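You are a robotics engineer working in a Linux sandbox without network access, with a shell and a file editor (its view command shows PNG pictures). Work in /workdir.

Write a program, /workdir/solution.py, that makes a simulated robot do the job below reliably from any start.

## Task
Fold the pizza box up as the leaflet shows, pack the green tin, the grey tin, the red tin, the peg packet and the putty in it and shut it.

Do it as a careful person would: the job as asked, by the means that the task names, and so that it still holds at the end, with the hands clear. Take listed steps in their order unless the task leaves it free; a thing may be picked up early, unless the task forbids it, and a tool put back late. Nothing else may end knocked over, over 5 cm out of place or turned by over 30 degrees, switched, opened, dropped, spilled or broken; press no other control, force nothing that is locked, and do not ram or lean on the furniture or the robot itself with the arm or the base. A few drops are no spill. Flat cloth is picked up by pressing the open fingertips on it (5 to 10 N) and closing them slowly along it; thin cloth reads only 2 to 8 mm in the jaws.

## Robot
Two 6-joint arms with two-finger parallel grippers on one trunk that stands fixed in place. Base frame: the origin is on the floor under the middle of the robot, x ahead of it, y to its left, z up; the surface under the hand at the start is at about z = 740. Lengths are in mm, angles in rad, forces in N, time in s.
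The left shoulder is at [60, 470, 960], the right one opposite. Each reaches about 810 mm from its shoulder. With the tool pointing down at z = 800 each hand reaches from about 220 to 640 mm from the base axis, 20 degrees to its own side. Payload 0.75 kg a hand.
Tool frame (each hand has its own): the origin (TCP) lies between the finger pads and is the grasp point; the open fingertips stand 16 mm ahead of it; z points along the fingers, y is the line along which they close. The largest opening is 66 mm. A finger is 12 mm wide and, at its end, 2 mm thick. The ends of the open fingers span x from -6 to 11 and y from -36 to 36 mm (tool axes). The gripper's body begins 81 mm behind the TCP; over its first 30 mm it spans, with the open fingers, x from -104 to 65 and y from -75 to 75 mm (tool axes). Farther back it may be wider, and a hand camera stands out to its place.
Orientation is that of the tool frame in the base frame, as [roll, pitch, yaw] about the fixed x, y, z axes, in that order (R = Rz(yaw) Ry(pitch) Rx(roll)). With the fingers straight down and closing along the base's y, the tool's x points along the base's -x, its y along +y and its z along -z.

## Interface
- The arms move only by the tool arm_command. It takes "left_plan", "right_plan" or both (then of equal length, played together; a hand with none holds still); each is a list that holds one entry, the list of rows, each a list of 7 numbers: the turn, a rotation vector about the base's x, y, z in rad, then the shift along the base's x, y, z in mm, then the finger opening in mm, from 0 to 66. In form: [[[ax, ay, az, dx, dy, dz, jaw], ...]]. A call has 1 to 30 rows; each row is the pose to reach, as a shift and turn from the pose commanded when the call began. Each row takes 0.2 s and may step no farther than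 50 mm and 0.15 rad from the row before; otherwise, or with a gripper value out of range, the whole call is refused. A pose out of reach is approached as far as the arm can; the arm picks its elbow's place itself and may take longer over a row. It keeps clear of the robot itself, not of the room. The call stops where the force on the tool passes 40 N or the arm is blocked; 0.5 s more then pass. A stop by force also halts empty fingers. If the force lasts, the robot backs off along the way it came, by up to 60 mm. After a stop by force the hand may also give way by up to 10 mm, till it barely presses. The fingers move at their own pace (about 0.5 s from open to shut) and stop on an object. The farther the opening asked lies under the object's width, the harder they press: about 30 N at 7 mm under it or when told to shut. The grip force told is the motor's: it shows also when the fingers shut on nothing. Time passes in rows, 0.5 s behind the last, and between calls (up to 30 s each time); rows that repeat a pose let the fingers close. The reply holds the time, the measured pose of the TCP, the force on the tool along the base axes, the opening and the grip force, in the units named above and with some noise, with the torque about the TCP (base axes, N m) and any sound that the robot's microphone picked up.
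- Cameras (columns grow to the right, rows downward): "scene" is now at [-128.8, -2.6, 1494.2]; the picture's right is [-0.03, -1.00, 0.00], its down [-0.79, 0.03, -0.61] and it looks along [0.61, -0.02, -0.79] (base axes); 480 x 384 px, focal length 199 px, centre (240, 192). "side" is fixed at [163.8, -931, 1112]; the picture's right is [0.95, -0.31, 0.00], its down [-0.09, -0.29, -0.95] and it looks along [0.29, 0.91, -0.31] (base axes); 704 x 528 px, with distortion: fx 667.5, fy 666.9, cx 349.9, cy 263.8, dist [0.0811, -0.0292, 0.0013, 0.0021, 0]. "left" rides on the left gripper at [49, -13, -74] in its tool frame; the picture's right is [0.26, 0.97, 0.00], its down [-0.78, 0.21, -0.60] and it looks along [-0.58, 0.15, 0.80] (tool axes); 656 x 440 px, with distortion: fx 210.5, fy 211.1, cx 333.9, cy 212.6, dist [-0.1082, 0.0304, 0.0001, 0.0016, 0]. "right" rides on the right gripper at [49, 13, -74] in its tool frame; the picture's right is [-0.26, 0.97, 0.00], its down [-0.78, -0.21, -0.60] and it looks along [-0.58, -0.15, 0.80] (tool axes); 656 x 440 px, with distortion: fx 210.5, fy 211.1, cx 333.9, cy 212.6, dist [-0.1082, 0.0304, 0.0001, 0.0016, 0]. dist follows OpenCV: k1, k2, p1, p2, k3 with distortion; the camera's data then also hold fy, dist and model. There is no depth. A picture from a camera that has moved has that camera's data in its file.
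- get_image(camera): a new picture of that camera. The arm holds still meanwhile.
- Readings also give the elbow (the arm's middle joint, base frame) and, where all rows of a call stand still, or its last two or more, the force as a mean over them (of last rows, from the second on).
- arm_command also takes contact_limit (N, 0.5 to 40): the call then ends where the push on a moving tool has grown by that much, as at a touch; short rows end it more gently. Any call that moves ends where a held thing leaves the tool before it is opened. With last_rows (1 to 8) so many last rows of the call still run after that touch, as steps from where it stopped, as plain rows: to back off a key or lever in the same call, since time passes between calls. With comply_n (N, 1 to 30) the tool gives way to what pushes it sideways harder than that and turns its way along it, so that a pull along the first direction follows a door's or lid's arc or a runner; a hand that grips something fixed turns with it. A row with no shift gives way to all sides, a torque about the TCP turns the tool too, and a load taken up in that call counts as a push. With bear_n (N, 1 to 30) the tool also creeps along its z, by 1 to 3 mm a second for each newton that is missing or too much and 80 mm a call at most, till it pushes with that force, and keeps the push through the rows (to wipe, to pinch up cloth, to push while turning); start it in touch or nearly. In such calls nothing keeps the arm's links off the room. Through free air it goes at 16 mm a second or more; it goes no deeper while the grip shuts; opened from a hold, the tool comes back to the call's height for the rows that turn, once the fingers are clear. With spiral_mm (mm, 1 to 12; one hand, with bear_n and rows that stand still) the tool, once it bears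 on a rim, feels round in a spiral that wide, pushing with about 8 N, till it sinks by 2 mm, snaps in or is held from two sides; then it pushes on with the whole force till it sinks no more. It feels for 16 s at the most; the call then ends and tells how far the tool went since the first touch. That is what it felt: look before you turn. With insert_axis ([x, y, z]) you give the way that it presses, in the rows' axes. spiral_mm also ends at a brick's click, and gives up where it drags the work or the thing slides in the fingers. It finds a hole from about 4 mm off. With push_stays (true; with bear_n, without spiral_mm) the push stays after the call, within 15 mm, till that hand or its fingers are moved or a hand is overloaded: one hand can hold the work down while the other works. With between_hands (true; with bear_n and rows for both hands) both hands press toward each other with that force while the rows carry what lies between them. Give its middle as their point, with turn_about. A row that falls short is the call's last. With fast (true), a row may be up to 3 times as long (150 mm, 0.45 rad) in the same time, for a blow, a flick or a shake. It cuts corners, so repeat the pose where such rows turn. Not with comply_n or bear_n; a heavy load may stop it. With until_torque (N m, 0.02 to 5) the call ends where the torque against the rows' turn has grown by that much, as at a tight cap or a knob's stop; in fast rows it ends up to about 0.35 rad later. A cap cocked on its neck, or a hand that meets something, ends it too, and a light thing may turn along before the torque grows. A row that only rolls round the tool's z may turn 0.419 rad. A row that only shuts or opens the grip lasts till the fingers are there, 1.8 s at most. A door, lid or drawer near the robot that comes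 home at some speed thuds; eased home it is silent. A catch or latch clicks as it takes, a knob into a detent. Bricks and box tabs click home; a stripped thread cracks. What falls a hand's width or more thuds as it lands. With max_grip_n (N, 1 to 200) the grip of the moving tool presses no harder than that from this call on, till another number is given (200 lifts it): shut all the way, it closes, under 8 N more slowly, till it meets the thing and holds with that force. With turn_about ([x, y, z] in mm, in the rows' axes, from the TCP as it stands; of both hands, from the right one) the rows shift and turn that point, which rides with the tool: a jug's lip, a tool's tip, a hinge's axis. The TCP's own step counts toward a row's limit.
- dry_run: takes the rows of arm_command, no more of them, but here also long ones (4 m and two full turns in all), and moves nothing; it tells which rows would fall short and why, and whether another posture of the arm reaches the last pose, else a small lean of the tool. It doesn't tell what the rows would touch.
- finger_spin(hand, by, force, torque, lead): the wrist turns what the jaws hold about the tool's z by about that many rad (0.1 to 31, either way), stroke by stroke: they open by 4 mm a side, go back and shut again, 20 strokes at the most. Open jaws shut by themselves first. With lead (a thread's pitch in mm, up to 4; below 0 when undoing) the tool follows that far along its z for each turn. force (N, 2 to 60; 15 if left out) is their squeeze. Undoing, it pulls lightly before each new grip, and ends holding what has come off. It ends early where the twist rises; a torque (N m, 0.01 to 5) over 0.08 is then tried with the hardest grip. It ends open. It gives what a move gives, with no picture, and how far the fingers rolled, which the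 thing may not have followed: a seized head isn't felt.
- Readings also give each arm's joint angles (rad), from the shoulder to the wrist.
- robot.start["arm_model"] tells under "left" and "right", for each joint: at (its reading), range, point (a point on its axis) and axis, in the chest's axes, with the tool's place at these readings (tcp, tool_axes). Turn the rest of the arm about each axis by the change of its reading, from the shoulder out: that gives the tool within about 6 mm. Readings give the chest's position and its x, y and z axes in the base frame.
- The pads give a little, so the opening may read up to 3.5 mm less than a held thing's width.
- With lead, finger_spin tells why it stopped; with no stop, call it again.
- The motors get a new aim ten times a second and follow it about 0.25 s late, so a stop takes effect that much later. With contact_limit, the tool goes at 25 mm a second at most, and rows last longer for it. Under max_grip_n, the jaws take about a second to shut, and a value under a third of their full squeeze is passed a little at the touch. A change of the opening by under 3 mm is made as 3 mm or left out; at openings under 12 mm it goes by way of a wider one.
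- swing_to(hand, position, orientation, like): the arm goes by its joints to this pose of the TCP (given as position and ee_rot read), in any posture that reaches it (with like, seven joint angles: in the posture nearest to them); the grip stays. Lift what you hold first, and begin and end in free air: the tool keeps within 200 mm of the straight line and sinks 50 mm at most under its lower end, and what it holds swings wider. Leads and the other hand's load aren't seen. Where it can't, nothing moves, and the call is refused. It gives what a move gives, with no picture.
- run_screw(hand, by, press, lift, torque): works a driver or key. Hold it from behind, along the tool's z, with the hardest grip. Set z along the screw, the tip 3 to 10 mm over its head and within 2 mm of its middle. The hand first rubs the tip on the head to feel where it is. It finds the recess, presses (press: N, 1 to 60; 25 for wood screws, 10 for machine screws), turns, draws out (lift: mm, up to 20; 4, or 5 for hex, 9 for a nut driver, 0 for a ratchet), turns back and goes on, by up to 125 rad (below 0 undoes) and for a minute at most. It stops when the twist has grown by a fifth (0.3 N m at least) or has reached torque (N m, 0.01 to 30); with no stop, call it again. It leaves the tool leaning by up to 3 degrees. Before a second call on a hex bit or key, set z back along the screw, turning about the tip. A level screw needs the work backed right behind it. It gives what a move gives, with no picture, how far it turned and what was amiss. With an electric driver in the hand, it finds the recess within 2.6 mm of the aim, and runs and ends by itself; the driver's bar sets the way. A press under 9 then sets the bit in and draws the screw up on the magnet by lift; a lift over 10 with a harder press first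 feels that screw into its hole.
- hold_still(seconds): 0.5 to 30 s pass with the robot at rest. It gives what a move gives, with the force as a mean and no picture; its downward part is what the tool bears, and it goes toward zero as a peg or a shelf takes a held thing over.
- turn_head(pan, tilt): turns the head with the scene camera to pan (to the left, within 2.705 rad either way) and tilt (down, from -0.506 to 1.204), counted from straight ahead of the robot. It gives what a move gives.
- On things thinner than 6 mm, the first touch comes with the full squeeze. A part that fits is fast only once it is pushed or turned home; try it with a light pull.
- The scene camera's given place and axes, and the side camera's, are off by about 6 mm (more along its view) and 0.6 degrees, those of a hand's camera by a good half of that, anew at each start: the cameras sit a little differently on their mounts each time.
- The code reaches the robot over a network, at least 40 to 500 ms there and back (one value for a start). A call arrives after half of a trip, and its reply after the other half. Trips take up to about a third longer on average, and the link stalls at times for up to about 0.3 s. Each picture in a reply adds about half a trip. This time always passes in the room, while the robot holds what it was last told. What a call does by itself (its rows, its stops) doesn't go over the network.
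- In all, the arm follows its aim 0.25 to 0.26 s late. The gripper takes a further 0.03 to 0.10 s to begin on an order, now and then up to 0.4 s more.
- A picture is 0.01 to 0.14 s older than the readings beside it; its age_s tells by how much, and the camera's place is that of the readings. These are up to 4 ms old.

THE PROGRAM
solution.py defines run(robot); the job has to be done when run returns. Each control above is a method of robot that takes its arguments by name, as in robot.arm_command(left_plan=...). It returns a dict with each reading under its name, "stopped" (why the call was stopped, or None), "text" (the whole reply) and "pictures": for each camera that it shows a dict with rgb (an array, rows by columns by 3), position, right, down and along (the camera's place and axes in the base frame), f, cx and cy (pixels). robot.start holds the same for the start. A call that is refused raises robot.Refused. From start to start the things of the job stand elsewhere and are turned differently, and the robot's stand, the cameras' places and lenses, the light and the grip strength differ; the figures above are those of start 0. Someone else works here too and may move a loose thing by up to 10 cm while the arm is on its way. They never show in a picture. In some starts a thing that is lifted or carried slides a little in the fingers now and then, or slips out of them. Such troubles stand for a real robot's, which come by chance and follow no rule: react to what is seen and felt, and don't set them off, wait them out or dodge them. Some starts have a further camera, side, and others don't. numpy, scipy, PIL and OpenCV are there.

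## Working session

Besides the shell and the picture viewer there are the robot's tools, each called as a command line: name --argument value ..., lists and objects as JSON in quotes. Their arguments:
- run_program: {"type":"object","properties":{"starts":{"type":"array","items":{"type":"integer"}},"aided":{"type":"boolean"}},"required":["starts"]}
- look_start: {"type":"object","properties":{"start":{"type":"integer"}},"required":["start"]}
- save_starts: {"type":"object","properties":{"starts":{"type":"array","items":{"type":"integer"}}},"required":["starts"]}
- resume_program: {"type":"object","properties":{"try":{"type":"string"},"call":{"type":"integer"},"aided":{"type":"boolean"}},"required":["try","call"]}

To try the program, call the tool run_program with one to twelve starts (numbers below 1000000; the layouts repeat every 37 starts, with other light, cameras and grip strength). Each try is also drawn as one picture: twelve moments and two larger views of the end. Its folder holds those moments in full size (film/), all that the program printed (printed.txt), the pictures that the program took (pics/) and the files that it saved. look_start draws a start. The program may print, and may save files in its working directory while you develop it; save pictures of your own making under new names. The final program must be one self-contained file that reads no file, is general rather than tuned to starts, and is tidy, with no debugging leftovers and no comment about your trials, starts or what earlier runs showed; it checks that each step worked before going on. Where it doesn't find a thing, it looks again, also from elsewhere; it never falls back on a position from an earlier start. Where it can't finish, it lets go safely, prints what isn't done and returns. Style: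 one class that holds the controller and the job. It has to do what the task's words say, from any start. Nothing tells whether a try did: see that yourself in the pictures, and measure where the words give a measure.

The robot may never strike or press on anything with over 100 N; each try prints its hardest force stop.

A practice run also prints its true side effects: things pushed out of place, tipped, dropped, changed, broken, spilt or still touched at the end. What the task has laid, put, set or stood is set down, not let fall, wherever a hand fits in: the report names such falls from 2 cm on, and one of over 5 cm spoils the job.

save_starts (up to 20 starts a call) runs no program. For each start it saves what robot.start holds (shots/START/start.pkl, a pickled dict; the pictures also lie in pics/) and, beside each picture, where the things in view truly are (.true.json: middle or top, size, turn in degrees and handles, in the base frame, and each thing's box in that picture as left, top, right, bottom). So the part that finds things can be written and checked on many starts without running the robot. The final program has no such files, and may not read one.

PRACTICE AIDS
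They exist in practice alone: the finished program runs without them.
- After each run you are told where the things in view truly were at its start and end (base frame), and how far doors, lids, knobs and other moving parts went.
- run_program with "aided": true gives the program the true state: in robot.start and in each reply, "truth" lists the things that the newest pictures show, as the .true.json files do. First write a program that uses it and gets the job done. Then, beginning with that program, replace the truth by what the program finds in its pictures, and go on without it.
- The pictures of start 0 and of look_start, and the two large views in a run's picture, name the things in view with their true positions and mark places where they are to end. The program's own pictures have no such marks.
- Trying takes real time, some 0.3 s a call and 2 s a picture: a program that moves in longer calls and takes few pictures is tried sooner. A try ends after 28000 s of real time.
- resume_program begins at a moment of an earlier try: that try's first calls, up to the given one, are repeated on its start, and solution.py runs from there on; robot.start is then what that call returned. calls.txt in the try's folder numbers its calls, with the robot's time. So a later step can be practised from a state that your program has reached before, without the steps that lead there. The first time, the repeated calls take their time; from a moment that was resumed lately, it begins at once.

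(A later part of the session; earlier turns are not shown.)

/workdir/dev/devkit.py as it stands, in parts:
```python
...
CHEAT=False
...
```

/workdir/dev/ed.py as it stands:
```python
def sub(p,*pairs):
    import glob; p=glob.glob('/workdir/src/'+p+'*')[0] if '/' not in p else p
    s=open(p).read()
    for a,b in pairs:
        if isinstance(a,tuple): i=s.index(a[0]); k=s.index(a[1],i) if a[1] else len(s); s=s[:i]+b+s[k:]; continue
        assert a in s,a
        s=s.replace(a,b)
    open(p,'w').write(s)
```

View /workdir/tmp/a.png

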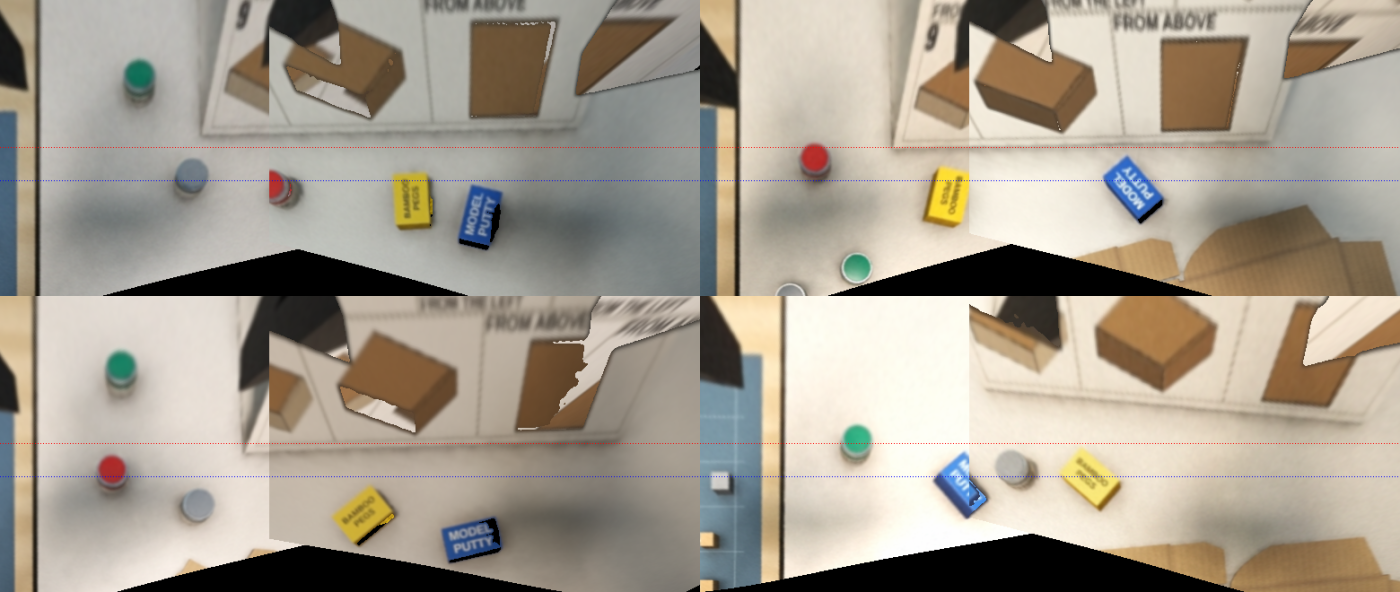

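```bash
cd /workdir && ./py - <<'E'
from ed import sub
sub('10',('615.0, 0.45','610.0, 0.5'),('(578, y)','(574, y)'))
sub('35',('np.r_[60:121:20, 240:301:20]','np.r_[60:121:15, 240:301:15]'))
E
(V=p python3 dev/dry2.py "range(0,10)" > tmp/d1.txt & V=p python3 dev/dry2.py "range(10,20)" > tmp/d2.txt; wait); cat tmp/d1.txt tmp/d2.txt | grep -v -E " plan |leaflet|^layout"; cat > s <<'E'
#!/bin/bash
/workdir/o $1 | grep -E "^==.*runs|Trouble|FAILED|FINISHED|Error|^real|CHEAT|!!" | cut -c1-150
E
chmod +x s
```

```text
SETBACK 0 packing the putty the putty isn't in the box
SETBACK 13 packing the putty the putty isn't in the box
```

run_program --starts '[1,7,12,16]' --aided true

```text
start 1: the program ran to its end; ended at 365 s after 158 calls; force stops 0; side effects: none; picture: runs/052_start1/film.png
truly, at the start (base frame, mm): pizza box middle [308.0, 9.0, 741.0], turned 180.0 degrees; green tin middle [674.0, 145.0, 752.0], turned -70.0 degrees; pizza box inside top [308.0, 7.0, 743.0], turned 180.0 degrees; grey tin middle [573.0, 90.0, 752.0], turned 92.0 degrees; red tin middle [562.0, -20.0, 752.0], turned -136.0 degrees; peg packet middle [550.0, -162.0, 749.0], turned 4.0 degrees; putty middle [532.0, -234.0, 750.0], turned -14.0 degrees; pizza box left front ear middle [426.0, 132.0, 741.0], turned to -0.0 degrees (shut 90.0, open 0.0); pizza box wall top middle [308.0, 162.0, 741.0], turned to -0.0 degrees (shut 90.0, open 0.0); pizza box front wall middle [308.0, 132.0, 741.0], turned to -0.0 degrees (shut 90.0, open 0.0); pizza box inner wall middle [308.0, 192.0, 741.0], turned to -0.0 degrees (shut 90.0, open 0.0); pizza box left lid wing middle [416.0, -236.0, 741.0], turned to 0.0 degrees (shut 90.0, open 0.0); pizza box left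 side middle [426.0, 9.0, 741.0], turned to 0.0 degrees (shut 90.0, open 0.0); small gun middle [395.0, 346.0, 747.0], turned -90.0 degrees; small gun middle [345.0, 346.0, 747.0], turned -90.0 degrees; pizza box lid middle [308.0, -232.0, 741.0], turned to 0.0 degrees (shut 90.0, open 0.0)
truly, at the end (base frame, mm): pizza box middle [388.0, -15.0, 741.0], turned -178.0 degrees; green tin middle [674.0, 145.0, 752.0], turned -70.0 degrees; pizza box inside top [388.0, -16.0, 743.0], turned -178.0 degrees; grey tin middle [573.0, 90.0, 752.0], turned 92.0 degrees; red tin middle [576.0, -279.0, 752.0], turned -166.0 degrees; peg packet middle [573.0, -190.0, 749.0], turned -89.0 degrees; putty middle [531.0, -372.0, 750.0], turned -120.0 degrees; pizza box left front ear middle [482.0, 110.0, 768.0], turned to -5.8 degrees (shut 90.0, open 0.0); pizza box wall top middle [384.0, 139.0, 742.0], turned to 0.0 degrees (shut 90.0, open 0.0); pizza box front wall middle [385.0, 109.0, 742.0], turned to 0.0 degrees (shut 90.0, open 0.0); pizza box inner wall middle [383.0, 168.0, 742.0], turned to -0.0 degrees (shut 90.0, open 0.0); pizza box left side middle [482.0, -12.0, 768.0], turned to 84.7 degrees (shut 90.0, open 0.0); pizza box right front ear middle [267.0, 105.0, 742.0], turned to -0.0 degrees (shut 90.0, open 0.0); pizza box lid middle [395.0, -256.0, 742.0], turned to -0.0 degrees (shut 90.0, open 0.0); pizza box lid flap middle [398.0, -369.0, 742.0], turned to 0.3 degrees (shut 90.0, open 0.0); pizza box right lid wing middle [287.0, -262.0, 742.0], turned to 0.2 degrees (shut 90.0, open 0.0)
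truly, parts that move: pizza box left front ear turns from 90 (shut) to 0 (open) degrees: -0 at the start, -17.7 to -0 on the way, -5.8 at the end; pizza box wall top turns from 90 (shut) to 0 (open) degrees: -0 at the start, -0 to -0 on the way, 0 at the end; pizza box front wall turns from 90 (shut) to 0 (open) degrees: -0 at the start, -0 to -0 on the way, 0 at the end; pizza box inner wall turns from 90 (shut) to 0 (open) degrees: -0 at the start, -0 to -0 on the way, -0 at the end; pizza box left lid wing turns from 90 (shut) to 0 (open) degrees: 0 at the start, 0 to 0.3 on the way, 0.2 at the end; pizza box left side turns from 90 (shut) to 0 (open) degrees: 0 at the start, 0 to 142.6 on the way, 84.7 at the end; pizza box lid turns from 90 (shut) to 0 (open) degrees: 0 at the start, 0 to 0 on the way, -0 at the end; pizza box right lid wing turns from 90 (shut) to 0 (open) degrees: 0 at the start, 0 to 0.3 on the way, 0.2 at the end

start 7: the program ran to its end; ended at 290 s after 141 calls; force stops 0; side effects: none; picture: runs/052_start7/film.png
truly, at the start (base frame, mm): pizza box middle [335.0, -114.0, 741.0], turned -164.0 degrees; green tin middle [472.0, 126.0, 752.0], turned 83.0 degrees; pizza box inside top [335.0, -115.0, 743.0], turned -164.0 degrees; grey tin middle [440.0, 195.0, 752.0], turned -41.0 degrees; red tin middle [584.0, 170.0, 752.0], turned -30.0 degrees; peg packet middle [549.0, 28.0, 749.0], turned 167.0 degrees; putty middle [557.0, -185.0, 750.0], turned 41.0 degrees; small gun middle [395.0, 346.0, 747.0], turned -90.0 degrees; pizza box inner wall middle [285.0, 62.0, 741.0], turned to -0.0 degrees (shut 90.0, open 0.0); small gun middle [345.0, 346.0, 747.0], turned -90.0 degrees; pizza box left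 front ear middle [415.0, 36.0, 741.0], turned to -0.0 degrees (shut 90.0, open 0.0); small gun middle [445.0, 346.0, 747.0], turned -90.0 degrees; pizza box wall top middle [293.0, 34.0, 741.0], turned to -0.0 degrees (shut 90.0, open 0.0); anchor locker middle [507.0, 320.0, 747.0], turned -90.0 degrees; pizza box front wall middle [301.0, 5.0, 741.0], turned to -0.0 degrees (shut 90.0, open 0.0); pizza box right side middle [221.0, -146.0, 741.0], turned to 0.0 degrees (shut 90.0, open 0.0)
truly, at the end (base frame, mm): pizza box middle [389.0, -17.0, 741.0], turned -179.0 degrees; green tin middle [569.0, 109.0, 752.0], turned 52.0 degrees; pizza box inside top [389.0, -18.0, 743.0], turned -179.0 degrees; grey tin middle [519.0, 189.0, 752.0], turned -131.0 degrees; red tin middle [584.0, 170.0, 752.0], turned -30.0 degrees; peg packet middle [574.0, 53.0, 749.0], turned 90.0 degrees; putty middle [557.0, -185.0, 750.0], turned 41.0 degrees; pizza box wall top middle [385.0, 136.0, 742.0], turned to 0.0 degrees (shut 90.0, open 0.0); pizza box front wall middle [386.0, 107.0, 742.0], turned to 0.0 degrees (shut 90.0, open 0.0); pizza box inner wall middle [385.0, 166.0, 742.0], turned to -0.0 degrees (shut 90.0, open 0.0); pizza box left front ear middle [504.0, 109.0, 742.0], turned to 0.0 degrees (shut 90.0, open 0.0); pizza box right front ear middle [268.0, 103.0, 742.0], turned to 0.0 degrees (shut 90.0, open 0.0); pizza box lid middle [395.0, -258.0, 741.0], turned to 0.0 degrees (shut 90.0, open 0.0); pizza box lid flap middle [398.0, -371.0, 742.0], turned to 0.2 degrees (shut 90.0, open 0.0); pizza box right lid wing middle [287.0, -264.0, 742.0], turned to 0.2 degrees (shut 90.0, open 0.0); pizza box left side middle [507.0, -14.0, 742.0], turned to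 0.0 degrees (shut 90.0, open 0.0)
truly, parts that move: pizza box inner wall turns from 90 (shut) to 0 (open) degrees: -0 at the start, -0 to -0 on the way, -0 at the end; pizza box left front ear turns from 90 (shut) to 0 (open) degrees: -0 at the start, -0 to -0 on the way, 0 at the end; pizza box wall top turns from 90 (shut) to 0 (open) degrees: -0 at the start, -0 to -0 on the way, 0 at the end; pizza box front wall turns from 90 (shut) to 0 (open) degrees: -0 at the start, -0 to -0 on the way, 0 at the end; pizza box right side turns from 90 (shut) to 0 (open) degrees: 0 at the start, 0 to 0 on the way, 0 at the end; pizza box lid turns from 90 (shut) to 0 (open) degrees: 0 at the start, 0 to 0 on the way, 0 at the end; pizza box right lid wing turns from 90 (shut) to 0 (open) degrees: 0 at the start, 0 to 0.2 on the way, 0.2 at the end; pizza box back wall turns from 90 (shut) to 0 (open) degrees: -0 at the start, -0 to -0 on the way, -0 at the end

start 12: the program ran to its end; ended at 495 s after 193 calls; force stops 0; side effects: none; picture: runs/052_start12/film.png
truly, at the start (base frame, mm): pizza box middle [299.0, -45.0, 741.0], turned 148.0 degrees; green tin middle [675.0, 161.0, 752.0], turned 135.0 degrees; pizza box inside top [298.0, -47.0, 743.0], turned 148.0 degrees; grey tin middle [534.0, 82.0, 752.0], turned 89.0 degrees; red tin middle [569.0, 171.0, 752.0], turned 141.0 degrees; peg packet middle [525.0, -112.0, 749.0], turned -51.0 degrees; putty middle [499.0, -227.0, 750.0], turned -77.0 degrees; pizza box left side middle [399.0, -108.0, 741.0], turned to -0.0 degrees (shut 90.0, open 0.0); pizza box left back ear middle [335.0, -212.0, 741.0], turned to 0.0 degrees (shut 90.0, open 0.0); pizza box back wall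 middle [234.0, -150.0, 741.0], turned to -0.0 degrees (shut 90.0, open 0.0); pizza box left front ear middle [464.0, -3.0, 741.0], turned to -0.0 degrees (shut 90.0, open 0.0); pizza box left lid wing middle [262.0, -310.0, 741.0], turned to 0.0 degrees (shut 90.0, open 0.0); pizza box right front ear middle [263.0, 121.0, 741.0], turned to -0.0 degrees (shut 90.0, open 0.0); pizza box inner wall middle [395.0, 110.0, 741.0], turned to -0.0 degrees (shut 90.0, open 0.0); pizza box lid middle [172.0, -250.0, 741.0], turned to 0.0 degrees (shut 90.0, open 0.0); pizza box wall top middle [380.0, 85.0, 741.0], turned to -0.0 degrees (shut 90.0, open 0.0)
truly, at the end (base frame, mm): pizza box middle [399.0, -11.0, 741.0], turned 178.0 degrees; green tin middle [675.0, 161.0, 752.0], turned 135.0 degrees; pizza box inside top [399.0, -12.0, 743.0], turned 178.0 degrees; grey tin middle [519.0, 189.0, 752.0], turned 88.0 degrees; red tin middle [569.0, 171.0, 752.0], turned 141.0 degrees; peg packet middle [569.0, -282.0, 749.0], turned -61.0 degrees; putty middle [525.0, -375.0, 750.0], turned -122.0 degrees; pizza box right side middle [307.0, -7.0, 768.0], turned to 88.6 degrees (shut 90.0, open 0.0); pizza box back wall middle [394.0, -134.0, 741.0], turned to 0.0 degrees (shut 90.0, open 0.0); pizza box wall top middle [403.0, 83.0, 795.0], turned to 77.0 degrees (shut 90.0, open 0.0); pizza box right back ear middle [301.0, -129.0, 768.0], turned to -1.0 degrees (shut 90.0, open 0.0); pizza box front wall middle [403.0, 86.0, 768.0], turned to 89.6 degrees (shut 90.0, open 0.0); pizza box inner wall middle [403.0, 79.0, 770.0], turned to 102.0 degrees (shut 90.0, open 0.0); pizza box left side middle [491.0, -14.0, 768.0], turned to 88.6 degrees (shut 90.0, open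 0.0); pizza box left front ear middle [466.0, 80.0, 769.0], turned to 89.6 degrees (shut 90.0, open 0.0); pizza box left back ear middle [486.0, -137.0, 768.0], turned to -1.0 degrees (shut 90.0, open 0.0)
truly, parts that move: pizza box left side turns from 90 (shut) to 0 (open) degrees: -0 at the start, -0 to 141 on the way, 88.6 at the end; pizza box left back ear turns from 90 (shut) to 0 (open) degrees: 0 at the start, -13.1 to 0.1 on the way, -1 at the end; pizza box back wall turns from 90 (shut) to 0 (open) degrees: -0 at the start, -0 to 0.3 on the way, 0 at the end; pizza box left front ear turns from 90 (shut) to 0 (open) degrees: -0 at the start, -14.9 to 149.8 on the way, 89.6 at the end; pizza box left lid wing turns from 90 (shut) to 0 (open) degrees: 0 at the start, 0 to 0.2 on the way, 0.2 at the end; pizza box right front ear turns from 90 (shut) to 0 (open) degrees: -0 at the start, -15.2 to 150 on the way, 89.6 at the end; pizza box inner wall turns from 90 (shut) to 0 (open) degrees: -0 at the start, -0 to 110.7 on the way, 102 at the end; pizza box lid turns from 90 (shut) to 0 (open) degrees: 0 at the start, -0.3 to 0 on the way, -0.3 at the end

start 16: the program ran to its end; ended at 907 s after 364 calls; force stops 0; side effects: none; picture: runs/052_start16/film.png
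truly, at the start (base frame, mm): pizza box middle [343.0, -145.0, 741.0], turned -174.0 degrees; green tin middle [596.0, 126.0, 752.0], turned -126.0 degrees; pizza box inside top [343.0, -146.0, 743.0], turned -174.0 degrees; grey tin middle [570.0, -59.0, 752.0], turned -84.0 degrees; red tin middle [450.0, 110.0, 752.0], turned -9.0 degrees; peg packet middle [562.0, -138.0, 749.0], turned -131.0 degrees; putty middle [554.0, 9.0, 750.0], turned -139.0 degrees; pizza box back wall middle [355.0, -267.0, 741.0], turned to -0.0 degrees (shut 90.0, open 0.0); pizza box left side middle [461.0, -133.0, 741.0], turned to 0.0 degrees (shut 90.0, open 0.0); pizza box left back ear middle [473.0, -255.0, 741.0], turned to 0.0 degrees (shut 90.0, open 0.0); pizza box right side middle [225.0, -156.0, 741.0], turned to 0.0 degrees (shut 90.0, open 0.0); pizza box right back ear middle [238.0, -278.0, 741.0], turned to 0.0 degrees (shut 90.0, open 0.0); pizza box front wall middle [331.0, -22.0, 741.0], turned to -0.0 degrees (shut 90.0, open 0.0); pizza box lid middle [367.0, -385.0, 741.0], turned to 0.0 degrees (shut 90.0, open 0.0); pizza box left front ear middle [448.0, -11.0, 741.0], turned to -0.0 degrees (shut 90.0, open 0.0); pizza box wall top middle [328.0, 8.0, 741.0], turned to -0.0 degrees (shut 90.0, open 0.0)
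truly, at the end (base frame, mm): pizza box middle [389.0, -18.0, 741.0], turned -178.0 degrees; green tin middle [391.0, 9.0, 755.0], turned 175.0 degrees; pizza box inside top [389.0, -19.0, 743.0], turned -178.0 degrees; grey tin middle [333.0, 5.0, 755.0], turned -23.0 degrees; red tin middle [444.0, 10.0, 755.0], turned -7.0 degrees; peg packet middle [582.0, -252.0, 749.0], turned -101.0 degrees; putty middle [571.0, -356.0, 750.0], turned -120.0 degrees; pizza box left lid wing middle [484.0, -233.0, 828.0], turned to 89.3 degrees (shut 90.0, open 0.0); pizza box left back ear middle [455.0, -109.0, 768.0], turned to 88.4 degrees (shut 90.0, open 0.0); pizza box leaflet middle [742.0, -236.0, 873.0], turned -95.0 degrees; pizza box lid middle [397.0, -242.0, 808.0], turned to -0.9 degrees (shut 90.0, open 0.0); pizza box back wall middle [393.0, -138.0, 754.0], turned to 28.0 degrees (shut 90.0, open 0.0); pizza box left side middle [481.0, -14.0, 768.0], turned to 89.5 degrees (shut 90.0, open 0.0); pizza box lid flap middle [400.0, -321.0, 872.0], turned to 69.8 degrees (shut 90.0, open 0.0); pizza box right back ear middle [330.0, -113.0, 768.0], turned to 88.8 degrees (shut 90.0, open 0.0); pizza box right lid wing middle [309.0, -239.0, 828.0], turned to 87.4 degrees (shut 90.0, open 0.0)
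truly, parts that move: pizza box back wall turns from 90 (shut) to 0 (open) degrees: -0 at the start, -0.8 to 79.8 on the way, 28 at the end; pizza box left side turns from 90 (shut) to 0 (open) degrees: 0 at the start, 0 to 142 on the way, 89.5 at the end; pizza box left back ear turns from 90 (shut) to 0 (open) degrees: 0 at the start, -15.6 to 149.3 on the way, 88.4 at the end; pizza box right side turns from 90 (shut) to 0 (open) degrees: 0 at the start, 0 to 141.3 on the way, 89.4 at the end; pizza box right back ear turns from 90 (shut) to 0 (open) degrees: 0 at the start, -14.4 to 149.8 on the way, 88.8 at the end; pizza box front wall turns from 90 (shut) to 0 (open) degrees: -0 at the start, -0 to 91 on the way, 89.5 at the end; pizza box lid turns from 90 (shut) to 0 (open) degrees: 0 at the start, -4.8 to 14 on the way, -0.9 at the end; pizza box left front ear turns from 90 (shut) to 0 (open) degrees: -0 at the start, -15.7 to 149.7 on the way, 89.6 at the end
```

```bash
cd /workdir; ./s
```

```text
== /workdir/runs/052_start1
Trouble with the near side: the near side stands at only -0 degrees
Trouble with the near side: the near side stands at only 1 degrees
FAILED 3 the near side
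real 517
== /workdir/runs/052_start12
Trouble with the front wall: the tabs of the front wall haven't clicked home
Trouble with the front wall: the inner wall isn't between the fingers
FAILED 6 the front wall
real 695
== /workdir/runs/052_start16
Trouble with laying the blank out: the box doesn't slide into place
Trouble with packing the peg packet: row 1 steps farther than a row can; nothing moved
Trouble with packing the peg packet: the fingers missed the peg packet
FAILED 16 packing the peg packet
real 1162
== /workdir/runs/052_start7
Trouble with laying the blank out: the box doesn't slide into place
Trouble with laying the blank out: the box doesn't slide into place
FAILED 1 laying the blank out
real 410
```

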